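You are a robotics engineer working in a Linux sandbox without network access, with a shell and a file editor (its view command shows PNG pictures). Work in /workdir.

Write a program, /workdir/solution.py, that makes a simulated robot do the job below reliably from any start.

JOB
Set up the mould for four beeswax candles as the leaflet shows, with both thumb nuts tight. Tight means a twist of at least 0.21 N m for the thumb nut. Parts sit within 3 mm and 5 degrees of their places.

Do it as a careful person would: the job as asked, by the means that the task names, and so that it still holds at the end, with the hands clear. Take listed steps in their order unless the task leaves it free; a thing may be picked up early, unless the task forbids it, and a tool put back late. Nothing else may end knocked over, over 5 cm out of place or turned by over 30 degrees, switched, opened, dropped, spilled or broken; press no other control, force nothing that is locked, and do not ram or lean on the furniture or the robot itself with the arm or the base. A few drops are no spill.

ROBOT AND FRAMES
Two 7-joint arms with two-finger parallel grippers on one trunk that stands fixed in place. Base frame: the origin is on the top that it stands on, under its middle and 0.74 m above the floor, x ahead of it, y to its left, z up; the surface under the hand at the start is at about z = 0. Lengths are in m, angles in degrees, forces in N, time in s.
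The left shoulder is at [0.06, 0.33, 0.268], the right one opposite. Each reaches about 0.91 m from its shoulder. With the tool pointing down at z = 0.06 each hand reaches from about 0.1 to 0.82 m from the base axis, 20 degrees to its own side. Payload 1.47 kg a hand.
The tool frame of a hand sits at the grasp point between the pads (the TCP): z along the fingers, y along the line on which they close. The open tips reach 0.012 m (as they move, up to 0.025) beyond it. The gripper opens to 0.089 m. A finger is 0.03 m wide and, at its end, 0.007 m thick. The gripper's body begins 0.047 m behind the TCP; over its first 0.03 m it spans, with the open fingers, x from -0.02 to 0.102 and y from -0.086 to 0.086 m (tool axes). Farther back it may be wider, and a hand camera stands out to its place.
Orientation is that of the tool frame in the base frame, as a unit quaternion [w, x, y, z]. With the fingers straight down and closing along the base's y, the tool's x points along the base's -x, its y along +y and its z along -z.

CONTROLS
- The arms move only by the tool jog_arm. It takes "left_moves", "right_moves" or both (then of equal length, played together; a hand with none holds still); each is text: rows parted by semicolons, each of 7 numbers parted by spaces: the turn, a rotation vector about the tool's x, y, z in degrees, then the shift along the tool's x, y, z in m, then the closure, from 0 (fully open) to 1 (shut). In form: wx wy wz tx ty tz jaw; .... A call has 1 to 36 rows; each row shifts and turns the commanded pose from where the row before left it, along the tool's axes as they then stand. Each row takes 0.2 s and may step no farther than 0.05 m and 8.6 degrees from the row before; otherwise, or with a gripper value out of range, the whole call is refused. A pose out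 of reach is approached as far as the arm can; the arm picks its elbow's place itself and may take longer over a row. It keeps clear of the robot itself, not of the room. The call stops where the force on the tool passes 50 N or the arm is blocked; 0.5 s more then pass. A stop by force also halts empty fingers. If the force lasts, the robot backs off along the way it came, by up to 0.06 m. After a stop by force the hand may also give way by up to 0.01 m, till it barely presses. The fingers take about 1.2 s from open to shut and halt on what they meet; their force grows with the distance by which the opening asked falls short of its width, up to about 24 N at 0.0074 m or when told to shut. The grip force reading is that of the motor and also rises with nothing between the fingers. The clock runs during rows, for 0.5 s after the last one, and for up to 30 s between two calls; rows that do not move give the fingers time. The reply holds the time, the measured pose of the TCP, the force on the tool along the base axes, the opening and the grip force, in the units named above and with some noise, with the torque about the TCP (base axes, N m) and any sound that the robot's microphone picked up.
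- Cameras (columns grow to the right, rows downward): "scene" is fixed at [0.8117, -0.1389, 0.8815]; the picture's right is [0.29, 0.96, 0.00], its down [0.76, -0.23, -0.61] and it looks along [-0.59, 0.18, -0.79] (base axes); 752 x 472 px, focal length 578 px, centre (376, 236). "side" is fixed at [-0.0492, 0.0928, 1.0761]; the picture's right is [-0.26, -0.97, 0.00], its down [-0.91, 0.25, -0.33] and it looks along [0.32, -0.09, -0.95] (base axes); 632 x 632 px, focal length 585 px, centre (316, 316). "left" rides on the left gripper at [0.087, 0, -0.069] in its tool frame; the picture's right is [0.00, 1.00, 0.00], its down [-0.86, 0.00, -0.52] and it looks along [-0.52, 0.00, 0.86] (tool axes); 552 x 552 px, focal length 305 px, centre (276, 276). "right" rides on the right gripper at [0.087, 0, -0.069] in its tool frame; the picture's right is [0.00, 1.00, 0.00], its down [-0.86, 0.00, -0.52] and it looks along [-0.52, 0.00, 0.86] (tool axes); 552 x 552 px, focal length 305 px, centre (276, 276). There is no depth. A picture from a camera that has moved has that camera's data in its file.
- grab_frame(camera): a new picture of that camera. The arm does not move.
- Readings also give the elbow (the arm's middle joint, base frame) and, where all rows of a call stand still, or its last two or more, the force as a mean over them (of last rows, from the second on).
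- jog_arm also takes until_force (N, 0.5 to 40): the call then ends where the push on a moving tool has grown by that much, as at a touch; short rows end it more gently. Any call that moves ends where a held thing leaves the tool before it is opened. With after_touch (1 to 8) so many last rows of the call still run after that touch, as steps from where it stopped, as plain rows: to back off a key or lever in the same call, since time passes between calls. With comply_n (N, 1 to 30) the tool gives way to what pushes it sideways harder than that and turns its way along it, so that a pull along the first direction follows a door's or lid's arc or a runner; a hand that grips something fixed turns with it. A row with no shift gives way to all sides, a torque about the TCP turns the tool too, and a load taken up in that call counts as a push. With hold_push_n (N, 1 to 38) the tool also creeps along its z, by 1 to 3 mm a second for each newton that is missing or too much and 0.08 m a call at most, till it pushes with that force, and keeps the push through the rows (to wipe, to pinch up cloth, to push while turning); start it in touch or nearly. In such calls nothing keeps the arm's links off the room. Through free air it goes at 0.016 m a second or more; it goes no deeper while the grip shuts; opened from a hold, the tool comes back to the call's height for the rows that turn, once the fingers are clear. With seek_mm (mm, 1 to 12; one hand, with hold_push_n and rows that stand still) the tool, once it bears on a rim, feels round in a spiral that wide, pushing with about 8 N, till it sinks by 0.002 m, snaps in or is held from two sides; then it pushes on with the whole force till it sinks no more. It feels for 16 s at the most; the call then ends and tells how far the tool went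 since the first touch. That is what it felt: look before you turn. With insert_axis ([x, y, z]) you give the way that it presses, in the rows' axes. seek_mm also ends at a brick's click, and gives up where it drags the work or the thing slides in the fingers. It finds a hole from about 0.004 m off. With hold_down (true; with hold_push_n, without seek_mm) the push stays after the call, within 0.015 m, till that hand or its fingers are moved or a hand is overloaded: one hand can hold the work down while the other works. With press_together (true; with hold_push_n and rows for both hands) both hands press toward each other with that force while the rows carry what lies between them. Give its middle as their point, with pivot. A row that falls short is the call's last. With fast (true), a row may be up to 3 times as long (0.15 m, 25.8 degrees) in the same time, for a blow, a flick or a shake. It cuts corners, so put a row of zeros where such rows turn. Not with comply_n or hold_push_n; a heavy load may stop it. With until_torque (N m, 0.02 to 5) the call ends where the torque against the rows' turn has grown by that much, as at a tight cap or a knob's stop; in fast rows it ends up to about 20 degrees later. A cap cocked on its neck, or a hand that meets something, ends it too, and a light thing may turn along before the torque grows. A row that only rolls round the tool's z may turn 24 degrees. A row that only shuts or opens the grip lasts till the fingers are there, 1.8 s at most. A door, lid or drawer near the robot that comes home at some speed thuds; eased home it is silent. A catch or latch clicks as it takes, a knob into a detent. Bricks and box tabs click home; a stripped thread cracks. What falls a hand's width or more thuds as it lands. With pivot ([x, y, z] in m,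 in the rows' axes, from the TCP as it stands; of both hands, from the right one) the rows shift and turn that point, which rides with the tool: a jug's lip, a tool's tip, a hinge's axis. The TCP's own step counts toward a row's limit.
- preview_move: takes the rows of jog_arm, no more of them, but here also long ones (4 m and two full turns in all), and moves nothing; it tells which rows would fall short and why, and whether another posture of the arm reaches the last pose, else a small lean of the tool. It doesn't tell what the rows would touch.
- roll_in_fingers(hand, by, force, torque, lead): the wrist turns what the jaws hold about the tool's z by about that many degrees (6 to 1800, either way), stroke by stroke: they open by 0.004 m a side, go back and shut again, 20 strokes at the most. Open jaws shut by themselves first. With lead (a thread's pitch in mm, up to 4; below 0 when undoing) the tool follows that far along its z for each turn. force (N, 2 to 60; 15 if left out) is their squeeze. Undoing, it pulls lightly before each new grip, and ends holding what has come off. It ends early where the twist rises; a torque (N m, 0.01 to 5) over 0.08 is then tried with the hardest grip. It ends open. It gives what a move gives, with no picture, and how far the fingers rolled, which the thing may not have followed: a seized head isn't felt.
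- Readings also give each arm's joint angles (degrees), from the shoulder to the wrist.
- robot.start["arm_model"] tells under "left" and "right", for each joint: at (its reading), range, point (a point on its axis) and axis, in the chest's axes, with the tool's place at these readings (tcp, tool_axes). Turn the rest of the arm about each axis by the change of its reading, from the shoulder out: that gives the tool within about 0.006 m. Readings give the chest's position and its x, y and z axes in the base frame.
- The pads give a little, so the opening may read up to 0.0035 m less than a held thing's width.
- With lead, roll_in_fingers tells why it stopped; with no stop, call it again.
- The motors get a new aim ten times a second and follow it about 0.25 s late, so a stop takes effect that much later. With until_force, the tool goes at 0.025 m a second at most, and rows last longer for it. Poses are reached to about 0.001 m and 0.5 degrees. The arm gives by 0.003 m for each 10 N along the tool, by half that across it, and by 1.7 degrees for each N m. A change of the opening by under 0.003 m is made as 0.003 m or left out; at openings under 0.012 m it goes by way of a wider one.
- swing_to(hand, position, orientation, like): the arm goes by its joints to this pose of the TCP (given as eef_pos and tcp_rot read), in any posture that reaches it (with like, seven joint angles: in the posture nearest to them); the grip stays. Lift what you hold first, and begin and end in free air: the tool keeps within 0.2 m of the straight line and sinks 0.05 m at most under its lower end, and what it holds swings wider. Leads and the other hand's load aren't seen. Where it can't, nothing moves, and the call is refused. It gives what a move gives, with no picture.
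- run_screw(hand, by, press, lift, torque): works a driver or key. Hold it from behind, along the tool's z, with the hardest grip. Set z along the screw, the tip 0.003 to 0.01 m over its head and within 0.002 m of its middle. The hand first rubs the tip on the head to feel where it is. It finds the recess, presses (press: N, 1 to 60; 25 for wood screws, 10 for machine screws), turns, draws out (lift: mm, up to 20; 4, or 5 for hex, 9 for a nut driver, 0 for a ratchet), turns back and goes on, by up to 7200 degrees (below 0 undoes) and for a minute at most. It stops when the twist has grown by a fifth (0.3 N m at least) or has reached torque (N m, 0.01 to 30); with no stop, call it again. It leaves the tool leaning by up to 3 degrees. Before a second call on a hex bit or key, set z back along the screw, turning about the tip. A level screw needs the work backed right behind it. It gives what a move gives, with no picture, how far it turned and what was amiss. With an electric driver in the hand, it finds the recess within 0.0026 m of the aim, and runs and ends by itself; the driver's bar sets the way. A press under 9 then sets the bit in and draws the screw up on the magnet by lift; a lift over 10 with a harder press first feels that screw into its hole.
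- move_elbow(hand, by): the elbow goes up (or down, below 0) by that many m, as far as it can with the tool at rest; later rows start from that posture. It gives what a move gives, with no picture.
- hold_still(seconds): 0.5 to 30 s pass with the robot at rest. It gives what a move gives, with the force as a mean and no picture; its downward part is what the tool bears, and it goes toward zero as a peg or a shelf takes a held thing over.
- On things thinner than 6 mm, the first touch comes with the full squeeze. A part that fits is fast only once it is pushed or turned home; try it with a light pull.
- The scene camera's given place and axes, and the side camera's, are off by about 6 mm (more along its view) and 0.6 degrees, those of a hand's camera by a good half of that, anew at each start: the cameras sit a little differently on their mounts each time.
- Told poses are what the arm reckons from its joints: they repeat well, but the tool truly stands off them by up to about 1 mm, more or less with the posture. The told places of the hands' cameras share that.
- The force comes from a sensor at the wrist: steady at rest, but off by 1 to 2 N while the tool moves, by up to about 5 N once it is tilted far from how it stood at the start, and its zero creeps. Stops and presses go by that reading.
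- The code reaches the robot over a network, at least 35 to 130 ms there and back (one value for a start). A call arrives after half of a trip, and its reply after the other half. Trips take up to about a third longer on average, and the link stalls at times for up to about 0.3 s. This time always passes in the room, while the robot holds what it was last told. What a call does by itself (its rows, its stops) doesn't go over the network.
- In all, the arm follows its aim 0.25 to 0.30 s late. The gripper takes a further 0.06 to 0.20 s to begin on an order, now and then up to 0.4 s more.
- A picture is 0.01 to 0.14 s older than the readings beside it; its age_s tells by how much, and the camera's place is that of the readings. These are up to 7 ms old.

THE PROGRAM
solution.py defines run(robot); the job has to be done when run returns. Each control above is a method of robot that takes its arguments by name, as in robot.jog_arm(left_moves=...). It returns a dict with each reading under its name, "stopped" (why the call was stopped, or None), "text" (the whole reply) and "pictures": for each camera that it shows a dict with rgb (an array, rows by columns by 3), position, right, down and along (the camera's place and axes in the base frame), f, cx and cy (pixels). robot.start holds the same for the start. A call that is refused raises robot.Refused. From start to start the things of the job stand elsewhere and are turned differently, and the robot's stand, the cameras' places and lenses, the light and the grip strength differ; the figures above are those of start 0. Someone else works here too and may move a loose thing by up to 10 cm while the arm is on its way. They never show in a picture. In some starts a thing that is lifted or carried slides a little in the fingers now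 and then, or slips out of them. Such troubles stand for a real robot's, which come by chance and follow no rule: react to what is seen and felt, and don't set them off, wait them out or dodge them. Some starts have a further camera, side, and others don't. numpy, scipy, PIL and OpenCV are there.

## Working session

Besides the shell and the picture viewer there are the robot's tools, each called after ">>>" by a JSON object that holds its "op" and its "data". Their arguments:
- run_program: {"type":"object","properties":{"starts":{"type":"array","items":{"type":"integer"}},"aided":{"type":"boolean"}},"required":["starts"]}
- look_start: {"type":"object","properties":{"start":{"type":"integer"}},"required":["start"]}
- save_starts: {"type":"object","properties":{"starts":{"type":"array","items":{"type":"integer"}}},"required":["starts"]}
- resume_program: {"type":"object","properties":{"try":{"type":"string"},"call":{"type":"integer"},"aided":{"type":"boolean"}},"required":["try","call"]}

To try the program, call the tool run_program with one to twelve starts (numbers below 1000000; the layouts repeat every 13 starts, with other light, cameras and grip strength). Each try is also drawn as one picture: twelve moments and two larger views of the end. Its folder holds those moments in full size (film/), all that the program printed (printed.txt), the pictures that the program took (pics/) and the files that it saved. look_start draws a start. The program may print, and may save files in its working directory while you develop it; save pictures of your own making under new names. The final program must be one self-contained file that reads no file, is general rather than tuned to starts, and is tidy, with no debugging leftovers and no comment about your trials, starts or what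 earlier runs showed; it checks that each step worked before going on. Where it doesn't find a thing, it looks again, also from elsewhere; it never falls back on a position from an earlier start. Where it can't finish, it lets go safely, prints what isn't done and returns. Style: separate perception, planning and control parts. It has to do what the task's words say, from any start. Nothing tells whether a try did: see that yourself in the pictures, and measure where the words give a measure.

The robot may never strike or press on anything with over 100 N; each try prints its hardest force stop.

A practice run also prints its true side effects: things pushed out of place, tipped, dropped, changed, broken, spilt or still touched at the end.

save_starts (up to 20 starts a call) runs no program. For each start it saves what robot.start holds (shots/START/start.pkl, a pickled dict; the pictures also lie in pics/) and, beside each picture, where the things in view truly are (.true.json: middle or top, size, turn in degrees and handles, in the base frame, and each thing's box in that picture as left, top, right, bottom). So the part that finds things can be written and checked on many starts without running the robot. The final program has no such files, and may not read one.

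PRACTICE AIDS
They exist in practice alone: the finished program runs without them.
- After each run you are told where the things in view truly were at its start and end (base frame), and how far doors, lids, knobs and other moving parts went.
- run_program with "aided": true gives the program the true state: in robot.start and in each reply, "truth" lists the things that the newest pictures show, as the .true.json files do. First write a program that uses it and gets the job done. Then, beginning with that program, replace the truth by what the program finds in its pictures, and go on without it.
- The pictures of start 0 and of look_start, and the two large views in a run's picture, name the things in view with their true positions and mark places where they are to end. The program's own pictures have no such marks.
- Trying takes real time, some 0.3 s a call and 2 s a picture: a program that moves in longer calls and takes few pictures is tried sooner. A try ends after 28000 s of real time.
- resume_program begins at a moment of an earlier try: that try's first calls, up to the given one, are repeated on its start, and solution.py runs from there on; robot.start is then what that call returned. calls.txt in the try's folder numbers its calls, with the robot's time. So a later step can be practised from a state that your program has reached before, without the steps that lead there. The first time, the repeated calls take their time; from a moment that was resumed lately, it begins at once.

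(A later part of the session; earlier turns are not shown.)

```bash
cd /workdir; python3 -c "
import json,glob,pickle
for s in range(20):
    th={}
    st=pickle.load(open(f'shots/{s}/start.pkl','rb'))
    print('---',s,list(st['pictures']), st['left_eef_pos'],st['right_eef_pos'],st['left_tcp_rot'],st['right_tcp_rot'], st['chest position'], [ (c,p['f'],p['rgb'].shape) for c,p in st['pictures'].items()])
    print('   scene',st['pictures']['scene']['position'],st['pictures']['scene']['along'])
    for f in glob.glob(f'shots/{s}/pics/*.true.json'):
        for t in json.load(open(f))['things']:
            th[(t['name'],tuple(t['centre']))]=t
    for k in sorted(th):
        t=th[k]
        if t['name'] in ('wick pin',): continue
        print('   ',t['name'],t['centre'],t['size'],t['yaw'],t['foot_top_z'])
" | head -230; python3 -c "
import numpy, scipy, cv2, PIL; print(numpy.__version__, scipy.__version__, cv2.__version__, PIL.__version__)
import importlib
for m in ['torch','sklearn','skimage','matplotlib','mujoco','numba']:
    try: importlib.import_module(m); print(m,'ok')
    except Exception as e: print(m,'no')
"; which gcc g++ cc
```

```text
--- 0 ['scene', 'right', 'left', 'side'] [0.4022, 0.229, 0.278] [0.3619, -0.1503, 0.3677] [0.0, 0.0, 1.0, 0.0] [0.0, 0.001, 1.0, 0.0] [-0.0, 0.0001, 0.2679] [('scene', 578.4, (472, 752, 3)), ('right', 305.0, (552, 552, 3)), ('left', 305.0, (552, 552, 3)), ('side', 585.1, (632, 632, 3))]
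   scene [ 0.8117 -0.1389  0.8815] [-0.5867  0.1778 -0.7901]
    mould foot [0.219, 0.024, 0.063] [0.26, 0.08, 0.126] -92.0 [0.0, 0.126]
    mould leaflet [0.579, 0.02, 0.133] [0.42, 0.193, 0.265] -83.0 [0.0, 0.265]
    mould pan board [0.284, 0.326, 0.008] [0.28, 0.22, 0.016] -82.0 [0.0, 0.016]
    mould tube [0.207, -0.289, 0.048] [0.04, 0.04, 0.08] -94.0 [0.008, 0.088]
    mould tube [0.214, -0.189, 0.048] [0.04, 0.04, 0.08] -94.0 [0.008, 0.088]
    mould tube [0.287, -0.295, 0.048] [0.04, 0.04, 0.08] -94.0 [0.008, 0.088]
    mould tube [0.294, -0.195, 0.048] [0.04, 0.04, 0.08] -94.0 [0.008, 0.088]
    mould tube board [0.275, -0.244, 0.027] [0.2, 0.22, 0.053] -94.0 [0.0, 0.053]
    pouring pan [0.343, 0.335, 0.025] [0.258, 0.054, 0.017] -82.0 [0.016, 0.033]
    thumb nut [0.205, 0.365, 0.015] [0.028, 0.028, 0.014] -82.0 [0.008, 0.022]
    thumb nut [0.22, 0.266, 0.015] [0.028, 0.028, 0.014] -82.0 [0.008, 0.022]
    wick bar [0.272, 0.324, 0.021] [0.258, 0.018, 0.01] -82.0 [0.016, 0.026]
--- 1 ['scene', 'right', 'left', 'side'] [0.4138, 0.2079, 0.308] [0.378, -0.1028, 0.2906] [0.001, 0.0, 1.0, -0.001] [0.0, 0.001, 1.0, 0.0] [0.0, -0.0001, 0.2678] [('scene', 609.0, (472, 752, 3)), ('right', 305.0, (552, 552, 3)), ('left', 305.0, (552, 552, 3)), ('side', 664.3, (632, 632, 3))]
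   scene [ 0.8879 -0.0104  0.833 ] [-0.6749  0.0621 -0.7353]
    mould foot [0.228, 0.031, 0.063] [0.26, 0.08, 0.126] -93.0 [0.0, 0.126]
    mould leaflet [0.579, 0.012, 0.133] [0.42, 0.193, 0.265] -82.0 [0.0, 0.265]
    mould pan board [0.279, 0.333, 0.008] [0.28, 0.22, 0.016] -83.0 [0.0, 0.016]
    mould tube [0.202, -0.284, 0.048] [0.04, 0.04, 0.08] -95.0 [0.008, 0.088]
    mould tube [0.21, -0.184, 0.048] [0.04, 0.04, 0.08] -95.0 [0.008, 0.088]
    mould tube [0.281, -0.29, 0.048] [0.04, 0.04, 0.08] -95.0 [0.008, 0.088]
    mould tube [0.289, -0.191, 0.048] [0.04, 0.04, 0.08] -95.0 [0.008, 0.088]
    mould tube board [0.27, -0.239, 0.027] [0.2, 0.22, 0.053] -95.0 [0.0, 0.053]
    pouring pan [0.338, 0.341, 0.025] [0.258, 0.054, 0.017] -83.0 [0.016, 0.033]
    thumb nut [0.201, 0.373, 0.015] [0.028, 0.028, 0.014] -83.0 [0.008, 0.022]
    thumb nut [0.214, 0.274, 0.015] [0.028, 0.028, 0.014] -83.0 [0.008, 0.022]
    wick bar [0.267, 0.331, 0.021] [0.258, 0.018, 0.01] -83.0 [0.016, 0.026]
--- 2 ['scene', 'right', 'left', 'side'] [0.3308, 0.2087, 0.3557] [0.3775, -0.1041, 0.3479] [-0.001, 0.001, 1.0, 0.0] [0.0, 0.0, 1.0, 0.0] [-0.0, -0.0001, 0.2679] [('scene', 648.4, (472, 752, 3)), ('right', 305.0, (552, 552, 3)), ('left', 305.0, (552, 552, 3)), ('side', 782.5, (632, 632, 3))]
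   scene [ 0.7955 -0.4145  0.7447] [-0.5988  0.442  -0.6679]
    mould foot [0.224, 0.02, 0.063] [0.26, 0.08, 0.126] -93.0 [0.0, 0.126]
    mould leaflet [0.568, 0.127, 0.133] [0.42, 0.193, 0.265] -80.0 [0.0, 0.265]
    mould pan board [0.289, 0.332, 0.008] [0.28, 0.22, 0.016] -85.0 [0.0, 0.016]
    mould tube [0.208, -0.28, 0.048] [0.04, 0.04, 0.08] -90.0 [0.008, 0.088]
    mould tube [0.208, -0.18, 0.048] [0.04, 0.04, 0.08] -90.0 [0.008, 0.088]
    mould tube [0.288, -0.28, 0.048] [0.04, 0.04, 0.08] -90.0 [0.008, 0.088]
    mould tube [0.288, -0.18, 0.048] [0.04, 0.04, 0.08] -90.0 [0.008, 0.088]
    mould tube board [0.273, -0.23, 0.027] [0.2, 0.22, 0.053] -90.0 [0.0, 0.053]
    pouring pan [0.349, 0.337, 0.025] [0.258, 0.054, 0.017] -85.0 [0.016, 0.033]
    thumb nut [0.213, 0.375, 0.015] [0.028, 0.028, 0.014] -85.0 [0.008, 0.022]
    thumb nut [0.222, 0.275, 0.015] [0.028, 0.028, 0.014] -85.0 [0.008, 0.022]
    wick bar [0.277, 0.33, 0.021] [0.258, 0.018, 0.01] -85.0 [0.016, 0.026]
--- 3 ['scene', 'right', 'left', 'side'] [0.3977, 0.2365, 0.3188] [0.3803, -0.0963, 0.3091] [0.001, 0.0, 1.0, -0.001] [0.0, 0.001, 1.0, 0.0] [-0.0001, 0.0001, 0.2679] [('scene', 648.4, (472, 752, 3)), ('right', 305.0, (552, 552, 3)), ('left', 305.0, (552, 552, 3)), ('side', 762.1, (632, 632, 3))]
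   scene [1.0024 0.0113 1.1553] [-0.6144  0.0376 -0.7881]
    mould foot [0.215, 0.025, 0.063] [0.26, 0.08, 0.126] -100.0 [0.0, 0.126]
    mould leaflet [0.566, 0.06, 0.133] [0.42, 0.193, 0.265] -87.0 [0.0, 0.265]
    mould pan board [0.276, 0.322, 0.008] [0.28, 0.22, 0.016] -92.0 [0.0, 0.016]
    mould tube [0.219, -0.28, 0.048] [0.04, 0.04, 0.08] -91.0 [0.008, 0.088]
    mould tube [0.22, -0.18, 0.048] [0.04, 0.04, 0.08] -91.0 [0.008, 0.088]
    mould tube [0.299, -0.281, 0.048] [0.04, 0.04, 0.08] -91.0 [0.008, 0.088]
    mould tube [0.3, -0.181, 0.048] [0.04, 0.04, 0.08] -91.0 [0.008, 0.088]
    mould tube board [0.285, -0.231, 0.027] [0.2, 0.22, 0.053] -91.0 [0.0, 0.053]
    pouring pan [0.336, 0.32, 0.025] [0.258, 0.054, 0.017] -92.0 [0.016, 0.033]
    thumb nut [0.203, 0.274, 0.015] [0.028, 0.028, 0.014] -92.0 [0.008, 0.022]
    thumb nut [0.206, 0.374, 0.015] [0.028, 0.028, 0.014] -92.0 [0.008, 0.022]
    wick bar [0.264, 0.322, 0.021] [0.258, 0.018, 0.01] -92.0 [0.016, 0.026]
--- 4 ['scene', 'right', 'left', 'side'] [0.4032, 0.2264, 0.3289] [0.3761, -0.1094, 0.3053] [0.0, 0.001, 1.0, 0.0] [0.0, -0.001, 1.0, 0.0] [-0.0, 0.0, 0.268] [('scene', 605.2, (472, 752, 3)), ('right', 305.0, (552, 552, 3)), ('left', 305.0, (552, 552, 3)), ('side', 868.2, (632, 632, 3))]
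   scene [-0.0273  0.8089  0.6663] [ 0.3519 -0.7142 -0.6051]
    mould foot [0.202, 0.024, 0.063] [0.26, 0.08, 0.126] -90.0 [0.0, 0.126]
    mould leaflet [0.582, 0.123, 0.133] [0.42, 0.193, 0.265] -84.0 [0.0, 0.265]
    mould pan board [0.273, 0.32, 0.008] [0.28, 0.22, 0.016] -90.0 [0.0, 0.016]
    mould tube [0.207, -0.189, 0.048] [0.04, 0.04, 0.08] -86.0 [0.008, 0.088]
    mould tube [0.214, -0.288, 0.048] [0.04, 0.04, 0.08] -86.0 [0.008, 0.088]
    mould tube [0.286, -0.183, 0.048] [0.04, 0.04, 0.08] -86.0 [0.008, 0.088]
    mould tube [0.294, -0.282, 0.048] [0.04, 0.04, 0.08] -86.0 [0.008, 0.088]
    mould tube board [0.275, -0.234, 0.027] [0.2, 0.22, 0.053] -86.0 [0.0, 0.053]
    pouring pan [0.333, 0.32, 0.025] [0.258, 0.054, 0.017] -90.0 [0.016, 0.033]
    thumb nut [0.201, 0.27, 0.015] [0.028, 0.028, 0.014] -90.0 [0.008, 0.022]
    thumb nut [0.201, 0.37, 0.015] [0.028, 0.028, 0.014] -90.0 [0.008, 0.022]
    wick bar [0.261, 0.32, 0.021] [0.258, 0.018, 0.01] -90.0 [0.016, 0.026]
--- 5 ['scene', 'right', 'left', 'side'] [0.4629, 0.266, 0.2996] [0.4236, -0.1866, 0.2835] [0.0, 0.001, 1.0, 0.0] [-0.002, 0.001, 1.0, 0.0] [-0.0001, -0.0001, 0.2679] [('scene', 500.8, (472, 752, 3)), ('right', 305.0, (552, 552, 3)), ('left', 305.0, (552, 552, 3)), ('side', 571.3, (632, 632, 3))]
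   scene [ 0.4021 -0.483   0.8638] [-0.1674  0.5321 -0.83  ]
    mould foot [0.204, 0.029, 0.063] [0.26, 0.08, 0.126] -91.0 [0.0, 0.126]
    mould leaflet [0.589, 0.036, 0.133] [0.42, 0.193, 0.265] -92.0 [0.0, 0.265]
    mould pan board [0.268, 0.326, 0.008] [0.28, 0.22, 0.016] -91.0 [0.0, 0.016]
    mould tube [0.208, -0.28, 0.048] [0.04, 0.04, 0.08] -90.0 [0.008, 0.088]
    mould tube [0.208, -0.18, 0.048] [0.04, 0.04, 0.08] -90.0 [0.008, 0.088]
    mould tube [0.288, -0.28, 0.048] [0.04, 0.04, 0.08] -90.0 [0.008, 0.088]
    mould tube [0.288, -0.18, 0.048] [0.04, 0.04, 0.08] -90.0 [0.008, 0.088]
    mould tube board [0.273, -0.23, 0.027] [0.2, 0.22, 0.053] -90.0 [0.0, 0.053]
    pouring pan [0.328, 0.326, 0.025] [0.258, 0.054, 0.017] -91.0 [0.016, 0.033]
    thumb nut [0.196, 0.277, 0.015] [0.028, 0.028, 0.014] -91.0 [0.008, 0.022]
    thumb nut [0.197, 0.377, 0.015] [0.028, 0.028, 0.014] -91.0 [0.008, 0.022]
    wick bar [0.256, 0.327, 0.021] [0.258, 0.018, 0.01] -91.0 [0.016, 0.026]
--- 6 ['scene', 'right', 'left', 'side'] [0.4309, 0.1691, 0.264] [0.4431, -0.1348, 0.2843] [0.0, 0.002, 1.0, 0.0] [0.001, 0.0, 1.0, 0.0] [0.0002, -0.0, 0.2679] [('scene', 648.4, (472, 752, 3)), ('right', 305.0, (552, 552, 3)), ('left', 305.0, (552, 552, 3)), ('side', 617.0, (632, 632, 3))]
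   scene [0.8839 0.6368 1.0684] [-0.4907 -0.4594 -0.7404]
    mould foot [0.208, 0.029, 0.063] [0.26, 0.08, 0.126] -98.0 [0.0, 0.126]
    mould leaflet [0.558, 0.004, 0.133] [0.42, 0.193, 0.265] -99.0 [0.0, 0.265]
    mould pan board [0.273, 0.32, 0.008] [0.28, 0.22, 0.016] -90.0 [0.0, 0.016]
    mould tube [0.212, -0.282, 0.048] [0.04, 0.04, 0.08] -93.0 [0.008, 0.088]
    mould tube [0.218, -0.183, 0.048] [0.04, 0.04, 0.08] -93.0 [0.008, 0.088]
    mould tube [0.292, -0.287, 0.048] [0.04, 0.04, 0.08] -93.0 [0.008, 0.088]
    mould tube [0.298, -0.187, 0.048] [0.04, 0.04, 0.08] -93.0 [0.008, 0.088]
    mould tube board [0.28, -0.236, 0.027] [0.2, 0.22, 0.053] -93.0 [0.0, 0.053]
    pouring pan [0.333, 0.32, 0.025] [0.258, 0.054, 0.017] -90.0 [0.016, 0.033]
    thumb nut [0.201, 0.27, 0.015] [0.028, 0.028, 0.014] -90.0 [0.008, 0.022]
    thumb nut [0.201, 0.37, 0.015] [0.028, 0.028, 0.014] -90.0 [0.008, 0.022]
    wick bar [0.261, 0.32, 0.021] [0.258, 0.018, 0.01] -90.0 [0.016, 0.026]
--- 7 ['scene', 'right', 'left', 'side'] [0.428, 0.1766, 0.3001] [0.3746, -0.1132, 0.339] [0.0, 0.0, 1.0, -0.001] [-0.001, 0.0, 1.0, -0.001] [-0.0, -0.0001, 0.268] [('scene', 560.2, (472, 752, 3)), ('right', 305.0, (552, 552, 3)), ('left', 305.0, (552, 552, 3)), ('side', 868.2, (632, 632, 3))]
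   scene [ 0.7228 -0.3632  0.8367] [-0.5015  0.3688 -0.7826]
    mould foot [0.217, 0.025, 0.063] [0.26, 0.08, 0.126] -87.0 [0.0, 0.126]
    mould leaflet [0.577, -0.032, 0.133] [0.42, 0.193, 0.265] -83.0 [0.0, 0.265]
    mould pan board [0.276, 0.33, 0.008] [0.28, 0.22, 0.016] -86.0 [0.0, 0.016]
    mould tube [0.208, -0.28, 0.048] [0.04, 0.04, 0.08] -90.0 [0.008, 0.088]
    mould tube [0.208, -0.18, 0.048] [0.04, 0.04, 0.08] -90.0 [0.008, 0.088]
    mould tube [0.288, -0.28, 0.048] [0.04, 0.04, 0.08] -90.0 [0.008, 0.088]
    mould tube [0.288, -0.18, 0.048] [0.04, 0.04, 0.08] -90.0 [0.008, 0.088]
    mould tube board [0.273, -0.23, 0.027] [0.2, 0.22, 0.053] -90.0 [0.0, 0.053]
    pouring pan [0.336, 0.333, 0.025] [0.258, 0.054, 0.017] -86.0 [0.016, 0.033]
    thumb nut [0.201, 0.375, 0.015] [0.028, 0.028, 0.014] -86.0 [0.008, 0.022]
    thumb nut [0.207, 0.275, 0.015] [0.028, 0.028, 0.014] -86.0 [0.008, 0.022]
    wick bar [0.264, 0.329, 0.021] [0.258, 0.018, 0.01] -86.0 [0.016, 0.026]
--- 8 ['scene', 'right', 'left', 'side'] [0.3985, 0.2348, 0.3061] [0.3585, -0.1599, 0.36] [0.0, 0.001, 1.0, 0.0] [0.002, 0.0, 1.0, -0.001] [-0.0001, 0.0001, 0.2679] [('scene', 546.1, (472, 752, 3)), ('right', 305.0, (552, 552, 3)), ('left', 305.0, (552, 552, 3)), ('side', 633.3, (632, 632, 3))]
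   scene [ 0.6834 -0.4678  0.7921] [-0.4741  0.4579 -0.7521]
    mould foot [0.217, 0.024, 0.063] [0.26, 0.08, 0.126] -89.0 [0.0, 0.126]
    mould leaflet [0.582, -0.058, 0.133] [0.42, 0.193, 0.265] -82.0 [0.0, 0.265]
    mould pan board [0.28, 0.318, 0.008] [0.28, 0.22, 0.016] -89.0 [0.0, 0.016]
    mould tube [0.208, -0.28, 0.048] [0.04, 0.04, 0.08] -90.0 [0.008, 0.088]
    mould tube [0.208, -0.18, 0.048] [0.04, 0.04, 0.08] -90.0 [0.008, 0.088]
    mould tube [0.288, -0.28, 0.048] [0.04, 0.04, 0.08] -90.0 [0.008, 0.088]
    mould tube [0.288, -0.18, 0.048] [0.04, 0.04, 0.08] -90.0 [0.008, 0.088]
    mould tube board [0.273, -0.23, 0.027] [0.2, 0.22, 0.053] -90.0 [0.0, 0.053]
    pouring pan [0.34, 0.318, 0.025] [0.258, 0.054, 0.017] -89.0 [0.016, 0.033]
    thumb nut [0.207, 0.367, 0.015] [0.028, 0.028, 0.014] -89.0 [0.008, 0.022]
    thumb nut [0.209, 0.267, 0.015] [0.028, 0.028, 0.014] -89.0 [0.008, 0.022]
    wick bar [0.268, 0.317, 0.021] [0.258, 0.018, 0.01] -89.0 [0.016, 0.026]
--- 9 ['scene', 'right', 'left', 'side'] [0.3456, 0.1839, 0.3488] [0.3811, -0.0889, 0.3433] [0.0, 0.0, 1.0, 0.0] [-0.001, 0.0, 1.0, -0.001] [0.0, -0.0, 0.2678] [('scene', 602.8, (472, 752, 3)), ('right', 305.0, (552, 552, 3)), ('left', 305.0, (552, 552, 3)), ('side', 797.4, (632, 632, 3))]
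   scene [0.8044 0.1162 0.8943] [-0.6041 -0.0789 -0.793 ]
    mould foot [0.23, 0.023, 0.063] [0.26, 0.08, 0.126] -81.0 [0.0, 0.126]
    mould leaflet [0.59, 0.029, 0.133] [0.42, 0.193, 0.265] -87.0 [0.0, 0.265]
    mould pan board [0.279, 0.327, 0.008] [0.28, 0.22, 0.016] -84.0 [0.0, 0.016]
    mould tube [0.208, -0.28, 0.048] [0.04, 0.04, 0.08] -90.0 [0.008, 0.088]
    mould tube [0.208, -0.18, 0.048] [0.04, 0.04, 0.08] -90.0 [0.008, 0.088]
    mould tube [0.288, -0.28, 0.048] [0.04, 0.04, 0.08] -90.0 [0.008, 0.088]
    mould tube [0.288, -0.18, 0.048] [0.04, 0.04, 0.08] -90.0 [0.008, 0.088]
    mould tube board [0.273, -0.23, 0.027] [0.2, 0.22, 0.053] -90.0 [0.0, 0.053]
    pouring pan [0.339, 0.333, 0.025] [0.258, 0.054, 0.017] -84.0 [0.016, 0.033]
    thumb nut [0.202, 0.369, 0.015] [0.028, 0.028, 0.014] -84.0 [0.008, 0.022]
    thumb nut [0.212, 0.27, 0.015] [0.028, 0.028, 0.014] -84.0 [0.008, 0.022]
    wick bar [0.267, 0.326, 0.021] [0.258, 0.018, 0.01] -84.0 [0.016, 0.026]
--- 10 ['scene', 'right', 'left', 'side'] [0.393, 0.2454, 0.3241] [0.4343, -0.1596, 0.2659] [0.0, 0.0, 1.0, 0.0] [-0.001, 0.003, 1.0, 0.0] [0.0, -0.0001, 0.2679] [('scene', 648.4, (472, 752, 3)), ('right', 305.0, (552, 552, 3)), ('left', 305.0, (552, 552, 3)), ('side', 868.2, (632, 632, 3))]
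   scene [0.9992 0.6191 1.0258] [-0.5761 -0.4317 -0.6941]
    mould foot [0.229, 0.02, 0.063] [0.26, 0.08, 0.126] -92.0 [0.0, 0.126]
    mould leaflet [0.601, 0.128, 0.133] [0.42, 0.193, 0.265] -89.0 [0.0, 0.265]
    mould pan board [0.282, 0.333, 0.008] [0.28, 0.22, 0.016] -86.0 [0.0, 0.016]
    mould tube [0.208, -0.28, 0.048] [0.04, 0.04, 0.08] -90.0 [0.008, 0.088]
    mould tube [0.208, -0.18, 0.048] [0.04, 0.04, 0.08] -90.0 [0.008, 0.088]
    mould tube [0.288, -0.28, 0.048] [0.04, 0.04, 0.08] -90.0 [0.008, 0.088]
    mould tube [0.288, -0.18, 0.048] [0.04, 0.04, 0.08] -90.0 [0.008, 0.088]
    mould tube board [0.273, -0.23, 0.027] [0.2, 0.22, 0.053] -90.0 [0.0, 0.053]
    pouring pan [0.342, 0.337, 0.025] [0.258, 0.054, 0.017] -86.0 [0.016, 0.033]
    thumb nut [0.206, 0.377, 0.015] [0.028, 0.028, 0.014] -86.0 [0.008, 0.022]
    thumb nut [0.214, 0.277, 0.015] [0.028, 0.028, 0.014] -86.0 [0.008, 0.022]
    wick bar [0.27, 0.332, 0.021] [0.258, 0.018, 0.01] -86.0 [0.016, 0.026]
--- 11 ['scene', 'right', 'left', 'side'] [0.4067, 0.222, 0.2829] [0.3774, -0.1053, 0.3033] [0.001, 0.0, 1.0, 0.0] [0.0, 0.001, 1.0, 0.0] [0.0, -0.0, 0.268] [('scene', 648.4, (472, 752, 3)), ('right', 305.0, (552, 552, 3)), ('left', 305.0, (552, 552, 3)), ('side', 761.2, (632, 632, 3))]
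   scene [ 1.0905 -0.0556  1.0864] [-0.667   0.0893 -0.7397]
    mould foot [0.218, 0.033, 0.063] [0.26, 0.08, 0.126] -90.0 [0.0, 0.126]
    mould leaflet [0.591, 0.008, 0.133] [0.42, 0.193, 0.265] -90.0 [0.0, 0.265]
    mould pan board [0.273, 0.32, 0.008] [0.28, 0.22, 0.016] -90.0 [0.0, 0.016]
    mould tube [0.211, -0.187, 0.048] [0.04, 0.04, 0.08] -86.0 [0.008, 0.088]
    mould tube [0.218, -0.287, 0.048] [0.04, 0.04, 0.08] -86.0 [0.008, 0.088]
    mould tube [0.29, -0.181, 0.048] [0.04, 0.04, 0.08] -86.0 [0.008, 0.088]
    mould tube [0.298, -0.281, 0.048] [0.04, 0.04, 0.08] -86.0 [0.008, 0.088]
    mould tube board [0.279, -0.232, 0.027] [0.2, 0.22, 0.053] -86.0 [0.0, 0.053]
    pouring pan [0.333, 0.32, 0.025] [0.258, 0.054, 0.017] -90.0 [0.016, 0.033]
    thumb nut [0.201, 0.27, 0.015] [0.028, 0.028, 0.014] -90.0 [0.008, 0.022]
    thumb nut [0.201, 0.37, 0.015] [0.028, 0.028, 0.014] -90.0 [0.008, 0.022]
    wick bar [0.261, 0.32, 0.021] [0.258, 0.018, 0.01] -90.0 [0.016, 0.026]
--- 12 ['scene', 'right', 'left', 'side'] [0.3451, 0.1856, 0.3345] [0.4857, -0.1165, 0.2633] [0.001, 0.001, 1.0, 0.0] [0.0, 0.001, 1.0, 0.0] [-0.0001, -0.0001, 0.268] [('scene', 534.0, (472, 752, 3)), ('right', 305.0, (552, 552, 3)), ('left', 305.0, (552, 552, 3)), ('side', 868.2, (632, 632, 3))]
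   scene [ 0.4813 -0.3965  0.953 ] [-0.2473  0.4152 -0.8754]
    mould foot [0.215, 0.019, 0.063] [0.26, 0.08, 0.126] -86.0 [0.0, 0.126]
    mould leaflet [0.576, 0.018, 0.133] [0.42, 0.193, 0.265] -82.0 [0.0, 0.265]
    mould pan board [0.282, 0.326, 0.008] [0.28, 0.22, 0.016] -85.0 [0.0, 0.016]
    mould tube [0.208, -0.28, 0.048] [0.04, 0.04, 0.08] -90.0 [0.008, 0.088]
    mould tube [0.208, -0.18, 0.048] [0.04, 0.04, 0.08] -90.0 [0.008, 0.088]
    mould tube [0.288, -0.28, 0.048] [0.04, 0.04, 0.08] -90.0 [0.008, 0.088]
    mould tube [0.288, -0.18, 0.048] [0.04, 0.04, 0.08] -90.0 [0.008, 0.088]
    mould tube board [0.273, -0.23, 0.027] [0.2, 0.22, 0.053] -90.0 [0.0, 0.053]
    pouring pan [0.341, 0.332, 0.025] [0.258, 0.054, 0.017] -85.0 [0.016, 0.033]
    thumb nut [0.205, 0.37, 0.015] [0.028, 0.028, 0.014] -85.0 [0.008, 0.022]
    thumb nut [0.214, 0.27, 0.015] [0.028, 0.028, 0.014] -85.0 [0.008, 0.022]
    wick bar [0.27, 0.325, 0.021] [0.258, 0.018, 0.01] -85.0 [0.016, 0.026]
--- 13 ['scene', 'right', 'left', 'side'] [0.3526, 0.1706, 0.3248] [0.4314, -0.1662, 0.3004] [0.0, 0.0, 1.0, 0.0] [0.0, -0.001, 1.0, 0.0] [0.0, 0.0001, 0.2678] [('scene', 648.4, (472, 752, 3)), ('right', 305.0, (552, 552, 3)), ('left', 305.0, (552, 552, 3)), ('side', 615.4, (632, 632, 3))]
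   scene [ 1.1148 -0.2288  1.0609] [-0.6589  0.2215 -0.7189]
    mould foot [0.219, 0.024, 0.063] [0.26, 0.08, 0.126] -92.0 [0.0, 0.126]
    mould leaflet [0.579, 0.02, 0.133] [0.42, 0.193, 0.265] -83.0 [0.0, 0.265]
    mould pan board [0.284, 0.326, 0.008] [0.28, 0.22, 0.016] -82.0 [0.0, 0.016]
    mould tube [0.207, -0.289, 0.048] [0.04, 0.04, 0.08] -94.0 [0.008, 0.088]
    mould tube [0.214, -0.189, 0.048] [0.04, 0.04, 0.08] -94.0 [0.008, 0.088]
    mould tube [0.287, -0.295, 0.048] [0.04, 0.04, 0.08] -94.0 [0.008, 0.088]
    mould tube [0.294, -0.195, 0.048] [0.04, 0.04, 0.08] -94.0 [0.008, 0.088]
    mould tube board [0.275, -0.244, 0.027] [0.2, 0.22, 0.053] -94.0 [0.0, 0.053]
    pouring pan [0.343, 0.335, 0.025] [0.258, 0.054, 0.017] -82.0 [0.016, 0.033]
    thumb nut [0.205, 0.365, 0.015] [0.028, 0.028, 0.014] -82.0 [0.008, 0.022]
    thumb nut [0.22, 0.266, 0.015] [0.028, 0.028, 0.014] -82.0 [0.008, 0.022]
    wick bar [0.272, 0.324, 0.021] [0.258, 0.018, 0.01] -82.0 [0.016, 0.026]
--- 14 ['scene', 'right', 'left', 'side'] [0.4594, 0.2806, 0.3041] [0.4392, -0.1447, 0.282] [0.0, 0.0, 1.0, 0.001] [-0.001, 0.001, 1.0, 0.0] [0.0001, -0.0001, 0.2681] [('scene', 648.4, (472, 752, 3)), ('right', 305.0, (552, 552, 3)), ('left', 305.0, (552, 552, 3)), ('side', 600.4, (632, 632, 3))]
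   scene [0.9822 0.1941 0.7209] [-0.788  -0.1432 -0.5988]
    mould foot [0.228, 0.031, 0.063] [0.26, 0.08, 0.126] -93.0 [0.0, 0.126]
    mould leaflet [0.579, 0.012, 0.133] [0.42, 0.193, 0.265] -82.0 [0.0, 0.265]
    mould pan board [0.279, 0.333, 0.008] [0.28, 0.22, 0.016] -83.0 [0.0, 0.016]
    mould tube [0.202, -0.284, 0.048] [0.04, 0.04, 0.08] -95.0 [0.008, 0.088]
    mould tube [0.21, -0.184, 0.048] [0.04, 0.04, 0.08] -95.0 [0.008, 0.088]
    mould tube [0.281, -0.29, 0.048] [0.04, 0.04, 0.08] -95.0 [0.008, 0.088]
    mould tube [0.289, -0.191, 0.048] [0.04, 0.04, 0.08] -95.0 [0.008, 0.088]
    mould tube board [0.27, -0.239, 0.027] [0.2, 0.22, 0.053] -95.0 [0.0, 0.053]
    pouring pan [0.338, 0.341, 0.025] [0.258, 0.054, 0.017] -83.0 [0.016, 0.033]
    thumb nut [0.201, 0.373, 0.015] [0.028, 0.028, 0.014] -83.0 [0.008, 0.022]
    thumb nut [0.214, 0.274, 0.015] [0.028, 0.028, 0.014] -83.0 [0.008, 0.022]
    wick bar [0.267, 0.331, 0.021] [0.258, 0.018, 0.01] -83.0 [0.016, 0.026]
--- 15 ['scene', 'right', 'left', 'side'] [0.3587, 0.1592, 0.338] [0.3617, -0.1491, 0.3641] [0.0, 0.0, 1.0, 0.0] [0.0, 0.0, 1.0, 0.0] [0.0, 0.0, 0.2681] [('scene', 648.4, (472, 752, 3)), ('right', 305.0, (552, 552, 3)), ('left', 305.0, (552, 552, 3)), ('side', 671.9, (632, 632, 3))]
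   scene [ 0.8379 -0.2678  0.8064] [-0.6077  0.2953 -0.7372]
    mould foot [0.224, 0.02, 0.063] [0.26, 0.08, 0.126] -93.0 [0.0, 0.126]
    mould leaflet [0.568, 0.127, 0.133] [0.42, 0.193, 0.265] -80.0 [0.0, 0.265]
    mould pan board [0.289, 0.332, 0.008] [0.28, 0.22, 0.016] -85.0 [0.0, 0.016]
    mould tube [0.208, -0.28, 0.048] [0.04, 0.04, 0.08] -90.0 [0.008, 0.088]
    mould tube [0.208, -0.18, 0.048] [0.04, 0.04, 0.08] -90.0 [0.008, 0.088]
    mould tube [0.288, -0.28, 0.048] [0.04, 0.04, 0.08] -90.0 [0.008, 0.088]
    mould tube [0.288, -0.18, 0.048] [0.04, 0.04, 0.08] -90.0 [0.008, 0.088]
    mould tube board [0.273, -0.23, 0.027] [0.2, 0.22, 0.053] -90.0 [0.0, 0.053]
    pouring pan [0.349, 0.337, 0.025] [0.258, 0.054, 0.017] -85.0 [0.016, 0.033]
    thumb nut [0.213, 0.375, 0.015] [0.028, 0.028, 0.014] -85.0 [0.008, 0.022]
    thumb nut [0.222, 0.275, 0.015] [0.028, 0.028, 0.014] -85.0 [0.008, 0.022]
    wick bar [0.277, 0.33, 0.021] [0.258, 0.018, 0.01] -85.0 [0.016, 0.026]
--- 16 ['scene', 'right', 'left', 'side'] [0.4095, 0.2158, 0.329] [0.4323, -0.1652, 0.2644] [0.0, 0.001, 1.0, 0.0] [0.0, 0.0, 1.0, 0.0] [0.0, -0.0001, 0.2678] [('scene', 499.9, (472, 752, 3)), ('right', 305.0, (552, 552, 3)), ('left', 305.0, (552, 552, 3)), ('side', 696.0, (632, 632, 3))]
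   scene [0.0151 0.8097 0.6432] [ 0.3362 -0.7568 -0.5606]
    mould foot [0.215, 0.025, 0.063] [0.26, 0.08, 0.126] -100.0 [0.0, 0.126]
    mould leaflet [0.566, 0.06, 0.133] [0.42, 0.193, 0.265] -87.0 [0.0, 0.265]
    mould pan board [0.276, 0.322, 0.008] [0.28, 0.22, 0.016] -92.0 [0.0, 0.016]
    mould tube [0.219, -0.28, 0.048] [0.04, 0.04, 0.08] -91.0 [0.008, 0.088]
2.3.5 1.16.1 4.12.0 12.3.0
torch no
sklearn no
skimage no
matplotlib no
mujoco ok
numba noException ignored on flushing sys.stdout:
BrokenPipeError: [Errno 32] Broken pipe
which: no gcc in (/usr/local/sbin:/usr/local/bin:/usr/sbin:/usr/bin:/sbin:/bin)
which: no g++ in (/usr/local/sbin:/usr/local/bin:/usr/sbin:/usr/bin:/sbin:/bin)
which: no cc in (/usr/local/sbin:/usr/local/bin:/usr/sbin:/usr/bin:/sbin:/bin)
```

```bash
cd /workdir; mkdir -p dev; cat > dev/base.py <<'EOF'
import numpy as np
from scipy.spatial.transform import Rotation as Rot

def quat_to_R(q):
    return Rot.from_quat([q[1], q[2], q[3], q[0]]).as_matrix()
def R_to_quat(R):
    x,y,z,w = Rot.from_matrix(R).as_quat()
    return [float(w),float(x),float(y),float(z)]
DOWN = np.diag([-1.0, 1.0, -1.0])
def Rz(d): return Rot.from_euler('z', d, degrees=True).as_matrix()
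def Ry(d): return Rot.from_euler('y', d, degrees=True).as_matrix()
def Rx(d): return Rot.from_euler('x', d, degrees=True).as_matrix()

class Arm:
    def __init__(s, robot, side):
        s.robot=robot; s.side=side; s.jaw=0.0
        s.last=robot.start
        s.p=np.array(robot.start[side+'_eef_pos'],float); s.R=quat_to_R(robot.start[side+'_tcp_rot'])
    def sync(s):
        s.p=np.array(s.last[s.side+'_eef_pos'],float); s.R=quat_to_R(s.last[s.side+'_tcp_rot'])
    def rows(s, targets, step=0.04, turn=8.0):
        rows=[]; p,R=s.p.copy(),s.R.copy()
        for (tp,tR,jaw) in targets:
            tp=np.array(tp,float)
            rv=Rot.from_matrix(R.T@tR).as_rotvec()
            n=max(1,int(np.ceil(max(np.linalg.norm(tp-p)/step, np.degrees(np.linalg.norm(rv))/turn))))
            d=(tp-p)/n; dR=Rot.from_rotvec(rv/n).as_matrix()
            for i in range(n):
                t=R.T@d
                rows.append(list(np.degrees(rv/n))+list(t)+[jaw])
                R=R@dR
            p=tp
        return rows,p,R
    def go(s,p=None,R=None,jaw=None,step=0.04,turn=8.0,still=0,**kw):
        if jaw is not None: s.jaw=jaw
        rows,p,R=s.rows([(s.p if p is None else p, s.R if R is None else R, s.jaw)],step,turn)
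        rows+= [[0]*6+[s.jaw]]*still
        for i in range(0,len(rows),36):
            r=s.jog(rows[i:i+36],**kw)
            if r['stopped']: s.sync(); return r
        s.p,s.R=p,R
        return r
    def jog(s,rows,**kw):
        txt='; '.join(' '.join('%.6f'%v for v in r) for r in rows)
        s.last=s.robot.jog_arm(**{s.side+'_moves':txt},**kw)
        return s.last
    def show(s,tag=''):
        r=s.last; h=s.side
        print(tag,'t',r['t'],h,'p',r[h+'_eef_pos'],'cmd',np.round(s.p,4),'q',r[h+'_tcp_rot'],'F',r[h+'_contact_force'],'T',r[h+'_ft_torque'],'w',r[h+'_grip_width'],r[h+'_grip_force'],'J',r[h+'_joint angles'],'stop',r['stopped'], list(r.get('pictures',{})))
EOF
cat > dev/t1.py <<'EOF'
def run(robot):
    L=Arm(robot,'left'); Rr=Arm(robot,'right')
    r=Rr.go([0.36,-0.25,0.22],DOWN); Rr.show(); print(r['text']); print(r.keys())
    r=robot.grab_frame(camera='right'); print(r['text']); print(r.keys())
    L.go([0.36,0.32,0.17],DOWN); L.show()
    robot.grab_frame(camera='left')
    L.go([0.29,0.32,0.12],DOWN); L.show()
    robot.grab_frame(camera='left')
    L.go([0.29,0.32,0.25],DOWN); L.show()
    L.go([0.26,0.03,0.2],DOWN); L.show()
    robot.grab_frame(camera='left')
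    L.go([0.32,0.03,0.2],Ry(31)@DOWN); L.show()
    robot.grab_frame(camera='left')
    L.go([0.40,0.10,0.30],Ry(-10)@DOWN); L.show()
    for y,x,z in [(0.15,0.5,0.28),(0.05,0.51,0.28),(0.15,0.44,0.22),(0.05,0.45,0.22),(-0.04,0.46,0.22),(-0.04,0.52,0.28)]:
        L.go([x,y,z],Ry(0)@DOWN); L.show()
        robot.grab_frame(camera='left')
EOF
cat dev/base.py dev/t1.py > solution.py
```

```text
(no output)
```

>>> {"op": "run_program", "data": {"starts": [0]}}

```text
start 0: the program ran to its end; ended at 24 s after 24 calls; force stops 0; side effects: none; picture: runs/002_start0/film.png
truly, at the start (base frame, m): mould foot middle [0.219, 0.024, 0.063], turned -92.0 degrees; mould tube middle [0.214, -0.189, 0.048], turned -94.0 degrees; wick pin middle [0.365, -0.177, 0.065], turned -94.0 degrees; mould tube middle [0.207, -0.289, 0.048], turned -94.0 degrees; wick pin middle [0.362, -0.226, 0.065], turned -94.0 degrees; mould tube middle [0.294, -0.195, 0.048], turned -94.0 degrees; wick pin middle [0.357, -0.276, 0.065], turned -94.0 degrees; mould tube middle [0.287, -0.295, 0.048], turned -94.0 degrees; wick pin middle [0.354, -0.326, 0.065], turned -94.0 degrees; pouring pan middle [0.343, 0.335, 0.025], turned -82.0 degrees; wick bar middle [0.272, 0.324, 0.021], turned -82.0 degrees; thumb nut middle [0.205, 0.365, 0.015], turned -82.0 degrees; thumb nut middle [0.22, 0.266, 0.015], turned -82.0 degrees; mould pan board middle [0.284, 0.326, 0.008], turned -82.0 degrees; mould leaflet middle [0.579, 0.02, 0.133], turned -83.0 degrees; mould tube board middle [0.275, -0.244, 0.027], turned -94.0 degrees
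truly, at the end (base frame, m): mould foot middle [0.219, 0.024, 0.063], turned -92.0 degrees; mould tube middle [0.214, -0.189, 0.048], turned -94.0 degrees; wick pin middle [0.365, -0.177, 0.065], turned -94.0 degrees; mould tube middle [0.207, -0.289, 0.048], turned -94.0 degrees; wick pin middle [0.362, -0.226, 0.065], turned -94.0 degrees; mould tube middle [0.294, -0.195, 0.048], turned -94.0 degrees; wick pin middle [0.357, -0.276, 0.065], turned -94.0 degrees; mould tube middle [0.287, -0.295, 0.048], turned -94.0 degrees; wick pin middle [0.354, -0.326, 0.065], turned -94.0 degrees; pouring pan middle [0.343, 0.335, 0.025], turned -82.0 degrees; wick bar middle [0.272, 0.324, 0.021], turned -82.0 degrees; thumb nut middle [0.205, 0.365, 0.015], turned -82.0 degrees; thumb nut middle [0.22, 0.266, 0.015], turned -82.0 degrees; mould leaflet middle [0.579, 0.02, 0.133], turned -83.0 degrees; mould tube board middle [0.275, -0.244, 0.027], turned -94.0 degrees; yellow t-shirt middle [0.287, -0.485, 0.033], its own corners (two of the hem, then the upper outer ends) [[0.29, -0.551, 0.002], [0.292, -0.495, 0.001], [0.385, -0.457, 0.001], [0.209, -0.543, 0.006]], the middle of its top edge [0.293, -0.403, 0.002], 20% lying open
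, 'pictures'])
taken
dict_keys(['stopped', 'text', 'taken', 'pictures'])
 t 3.3 left p [0.3596, 0.3204, 0.1701] cmd [0.36 0.32 0.17] q [0.0, 0.0, 1.0, -0.002] F [-0.1, -0.2, 0.2] T [0.04, -0.01, 0.0] w 0.0888 0.0 J [28.7, -33.5, -26.1, 154.4, -16.5, 57.4, -164.4] stop None []
 t 4.6 left p [0.2897, 0.3208, 0.1198] cmd [0.29 0.32 0.12] q [0.001, 0.0, 1.0, 0.0] F [-0.4, 0.1, 0.0] T [-0.01, -0.06, 0.0] w 0.0888 0.1 J [23.0, -46.6, -24.3, 170.9, -21.5, 54.8, -161.5] stop None []
 t 6.1 left p [0.2895, 0.3204, 0.2496] cmd [0.29 0.32 0.25] q [0.001, 0.001, 1.0, 0.0] F [-0.1, 0.0, -0.2] T [0.0, -0.02, -0.01] w 0.0888 0.0 J [26.6, -54.7, -17.6, 153.1, -14.5, 80.5, -161.4] stop None []
 t 9.1 left p [0.2601, 0.0311, 0.2001] cmd [0.26 0.03 0.2 ] q [0.0, 0.0, 1.0, 0.0] F [-0.3, 0.3, -0.1] T [-0.04, -0.04, 0.0] w 0.0888 0.0 J [44.3, -19.9, 11.2, 141.3, 4.5, 58.3, -127.6] stop None []
 t 11.4 left p [0.3187, 0.0308, 0.2007] cmd [0.32 0.03 0.2 ] q [-0.265, 0.002, 0.964, 0.0] F [-0.3, 0.2, 0.2] T [-0.03, -0.06, 0.02] w 0.0888 0.0 J [38.6, 6.4, -0.5, 114.2, 18.5, 84.7, -148.0] stop None []
 t 13.3 left p [0.3984, 0.101, 0.3004] cmd [0.4 0.1 0.3] q [0.087, 0.0, 0.996, 0.0] F [0.0, 0.2, 0.2] T [-0.03, 0.0, 0.0] w 0.0888 0.1 J [35.9, -20.1, 1.1, 127.4, -6.2, 64.8, -140.7] stop None []
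 t 14.5 left p [0.4991, 0.1509, 0.2805] cmd [0.5  0.15 0.28] q [-0.001, 0.001, 1.0, 0.0] F [0.2, 0.2, 0.3] T [-0.02, 0.01, 0.0] w 0.0888 0.1 J [31.0, -0.7, -8.8, 108.9, -0.1, 71.8, -157.8] stop None []
 t 15.9 left p [0.5092, 0.0512, 0.2805] cmd [0.51 0.05 0.28] q [0.0, 0.0, 1.0, 0.002] F [-0.4, 0.2, 0.3] T [-0.05, -0.07, 0.0] w 0.0888 0.0 J [35.2, 10.0, -3.6, 96.0, 0.5, 74.1, -148.5] stop None []
 t 18.1 left p [0.4398, 0.151, 0.2196] cmd [0.44 0.15 0.22] q [0.0, 0.0, 1.0, 0.001] F [-0.2, -0.1, 0.3] T [0.01, -0.04, 0.0] w 0.0888 0.0 J [31.6, -8.8, -6.0, 127.9, -1.1, 60.9, -153.9] stop None []
 t 20.2 left p [0.4495, 0.0526, 0.2205] cmd [0.45 0.05 0.22] q [0.0, 0.0, 1.0, 0.001] F [-0.2, 0.0, -0.1] T [-0.01, -0.04, -0.01] w 0.0888 0.0 J [35.8, 2.1, -0.3, 115.7, 0.0, 62.2, -144.5] stop None []
 t 21.5 left p [0.4588, -0.0378, 0.2203] cmd [ 0.46 -0.04  0.22] q [-0.001, 0.0, 1.0, 0.002] F [-0.2, 0.1, 0.2] T [-0.01, -0.03, 0.0] w 0.0888 0.0 J [39.6, 14.4, 3.5, 100.1, -1.1, 65.7, -136.6] stop None []
 t 23.6 left p [0.5188, -0.0388, 0.2804] cmd [ 0.52 -0.04  0.28] q [0.0, 0.0, 1.0, 0.001] F [-0.5, -0.2, 0.2] T [0.03, -0.07, 0.0] w 0.0888 0.0 J [36.7, 22.8, 2.7, 78.4, -1.1, 78.9, -140.6] stop None []
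```

```bash
cd /workdir; ls runs/002_start0 runs/002_start0/pics runs/002_start0/film; head -30 runs/002_start0/printed.txt; cat runs/002_start0/calls.txt | cut -c1-200 | head
```

```text
runs/002_start0:
calls.txt
film
film.png
pics
printed.txt
solution.py

runs/002_start0/film:
00_0s.png
01_0s.png
02_6s.png
03_6s.png
04_11s.png
05_11s.png
06_18s.png
07_18s.png
08_24s.png
09_24s.png
10_24s.png
11_24s.png

runs/002_start0/pics:
000_left.json
000_left.png
000_right.json
000_right.png
000_scene.json
000_scene.png
000_side.json
000_side.png
002_right.json
002_right.png
004_left.json
004_left.png
006_left.json
006_left.png
010_left.json
010_left.png
013_left.json
013_left.png
016_left.json
016_left.png
018_left.json
018_left.png
021_left.json
021_left.png
023_left.json
023_left.png
025_left.json
025_left.png
028_left.json
028_left.png
 t 1.8 right p [0.3594, -0.2496, 0.2195] cmd [ 0.36 -0.25  0.22] q [-0.001, 0.001, 1.0, 0.0] F [0.1, 0.1, 0.2] T [-0.02, 0.01, 0.0] w 0.0888 0.1 J [48.6, -36.3, -29.2, 146.5, -18.2, 67.2, -148.3] stop None []
t: 1.8
left_eef_pos: [0.4022, 0.2289, 0.278]
left_tcp_rot: [0.0, 0.0, 1.0, 0.0]
left_contact_force: [0.1, 0.0, 0.0]
left_ft_torque: [0.01, 0.01, 0.0]
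left_grip_width: 0.0888
left_grip_force: 0.1
left_joint angles: [36.9, -24.8, -17.2, 131.5, -7.5, 72.4, -156.7]
left_elbow: [0.0078, 0.389, 0.5551]
right_eef_pos: [0.3594, -0.2496, 0.2195]
right_tcp_rot: [-0.001, 0.001, 1.0, 0.0]
right_contact_force: [0.1, 0.1, 0.2]
right_ft_torque: [-0.02, 0.01, 0.0]
right_grip_width: 0.0888
right_grip_force: 0.1
right_joint angles: [48.6, -36.3, -29.2, 146.5, -18.2, 67.2, -148.3]
right_elbow: [-0.0109, -0.449, 0.5309]
right joints allow a turn about the tool's z of: [360.0, -80.0]
chest position: [-0.0, 0.0001, 0.2679]
chest axes: [[1.0, 0.0, 0.0], [0.0, 1.0, 0.0], [0.0, 0.0, 1.0]]
dict_keys(['stopped', 'text', 't', 'left_eef_pos', 'left_tcp_rot', 'left_contact_force', 'left_ft_torque', 'left_grip_width', 'left_grip_force', 'left_joint angles', 'left_elbow', 'right_eef_pos', 'right_tcp_rot', 'right_contact_force', 'right_ft_torque', 'right_grip_width', 'right_grip_force', 'right_joint angles', 'right_elbow', "right joints allow a turn about the tool's z of", 'chest position', 'chest axes', 'pictures'])
taken
dict_keys(['stopped', 'text', 'taken', 'pictures'])
 t 3.3 left p [0.3596, 0.3204, 0.1701] cmd [0.36 0.32 0.17] q [0.0, 0.0, 1.0, -0.002] F [-0.1, -0.2, 0.2] T [0.04, -0.01, 0.0] w 0.0888 0.0 J [28.7, -33.5, -26.1, 154.4, -16.5, 57.4, -164.4] stop None []
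 t 4.6 left p [0.2897, 0.3208, 0.1198] cmd [0.29 0.32 0.12] q [0.001, 0.0, 1.0, 0.0] F [-0.4, 0.1, 0.0] T [-0.01, -0.06, 0.0] w 0.0888 0.1 J [23.0, -46.6, -24.3, 170.9, -21.5, 54.8, -161.5] stop None []
 t 6.1 left p [0.2895, 0.3204, 0.2496] cmd [0.29 0.32 0.25] q [0.001, 0.001, 1.0, 0.0] F [-0.1, 0.0, -0.2] T [0.0, -0.02, -0.01] w 0.0888 0.0 J [26.6, -54.7, -17.6, 153.1, -14.5, 80.5, -161.4] stop None []
 t 9.1 left p [0.2601, 0.0311, 0.2001] cmd [0.26 0.03 0.2 ] q [0.0, 0.0, 1.0, 0.0] F [-0.3, 0.3, -0.1] T [-0.04, -0.04, 0.0] w 0.0888 0.0 J [44.3, -19.9, 11.2, 141.3, 4.5, 58.3, -127.6] stop None []
 t 11.4 left p [0.3187, 0.0308, 0.2007] cmd [0.32 0.03 0.2 ] q [-0.265, 0.002, 0.964, 0.0] F [-0.3, 0.2, 0.2] T [-0.03, -0.06, 0.02] w 0.0888 0.0 J [38.6, 6.4, -0.5, 114.2, 18.5, 84.7, -148.0] stop None []
 t 13.3 left p [0.3984, 0.101, 0.3004] cmd [0.4 0.1 0.3] q [0.087, 0.0, 0.996, 0.0] F [0.0, 0.2, 0.2] T [-0.03, 0.0, 0.0] w 0.0888 0.1 J [35.9, -20.1, 1.1, 127.4, -6.2, 64.8, -140.7] stop None []
1 1.8 s jog_arm
2 1.9 s grab_frame
3 3.3 s jog_arm
4 3.4 s grab_frame
5 4.6 s jog_arm
6 4.7 s grab_frame
7 6.1 s jog_arm
8 9.1 s jog_arm
9 9.2 s grab_frame
10 11.4 s jog_arm
```

View /workdir/runs/002_start0/film.png

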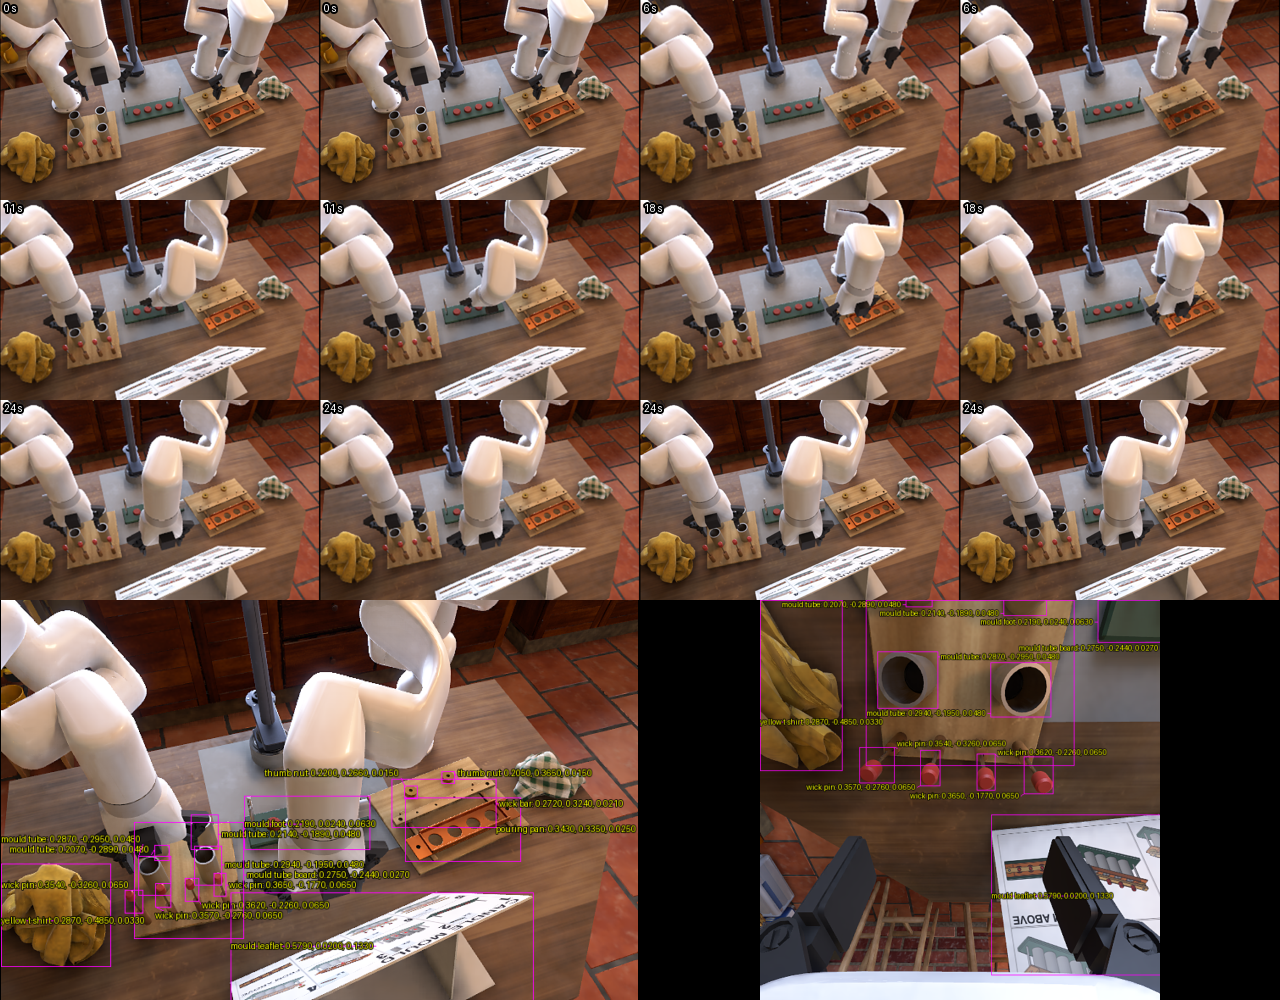

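```bash
cd /workdir; cat > dev/mont.py <<'EOF'
import sys,cv2,numpy as np
# mont.py out cols scale [rot] files...
out=sys.argv[1]; cols=int(sys.argv[2]); sc=float(sys.argv[3]); fs=sys.argv[4:]
rot=False
if fs[0]=='rot': rot=True; fs=fs[1:]
ims=[]
for f in fs:
    im=cv2.imread(f)
    if rot: im=im[::-1,::-1].copy()
    im=cv2.resize(im,None,fx=sc,fy=sc,interpolation=cv2.INTER_CUBIC if sc>1 else cv2.INTER_AREA)
    cv2.putText(im,f.split('/')[-1] if 'shots' not in f else f.split('/')[1]+' '+f.split('/')[-1],(3,14),0,0.5,(0,255,255),1)
    ims.append(im)
h=max(i.shape[0] for i in ims); w=max(i.shape[1] for i in ims)
rows=(len(ims)+cols-1)//cols
M=np.zeros((rows*h,cols*w,3),np.uint8)
for k,i in enumerate(ims): M[k//cols*h:k//cols*h+i.shape[0],k%cols*w:k%cols*w+i.shape[1]]=i
cv2.imwrite(out,M)
EOF
mkdir -p v; P=runs/002_start0/pics; python3 dev/mont.py v/a.png 3 1 rot $P/016_left.png $P/018_left.png $P/021_left.png $P/023_left.png $P/025_left.png $P/028_left.png;  python3 dev/mont.py v/b.png 3 1 rot $P/002_right.png $P/004_left.png $P/006_left.png $P/010_left.png $P/013_left.png
```

```text
(no output)
```

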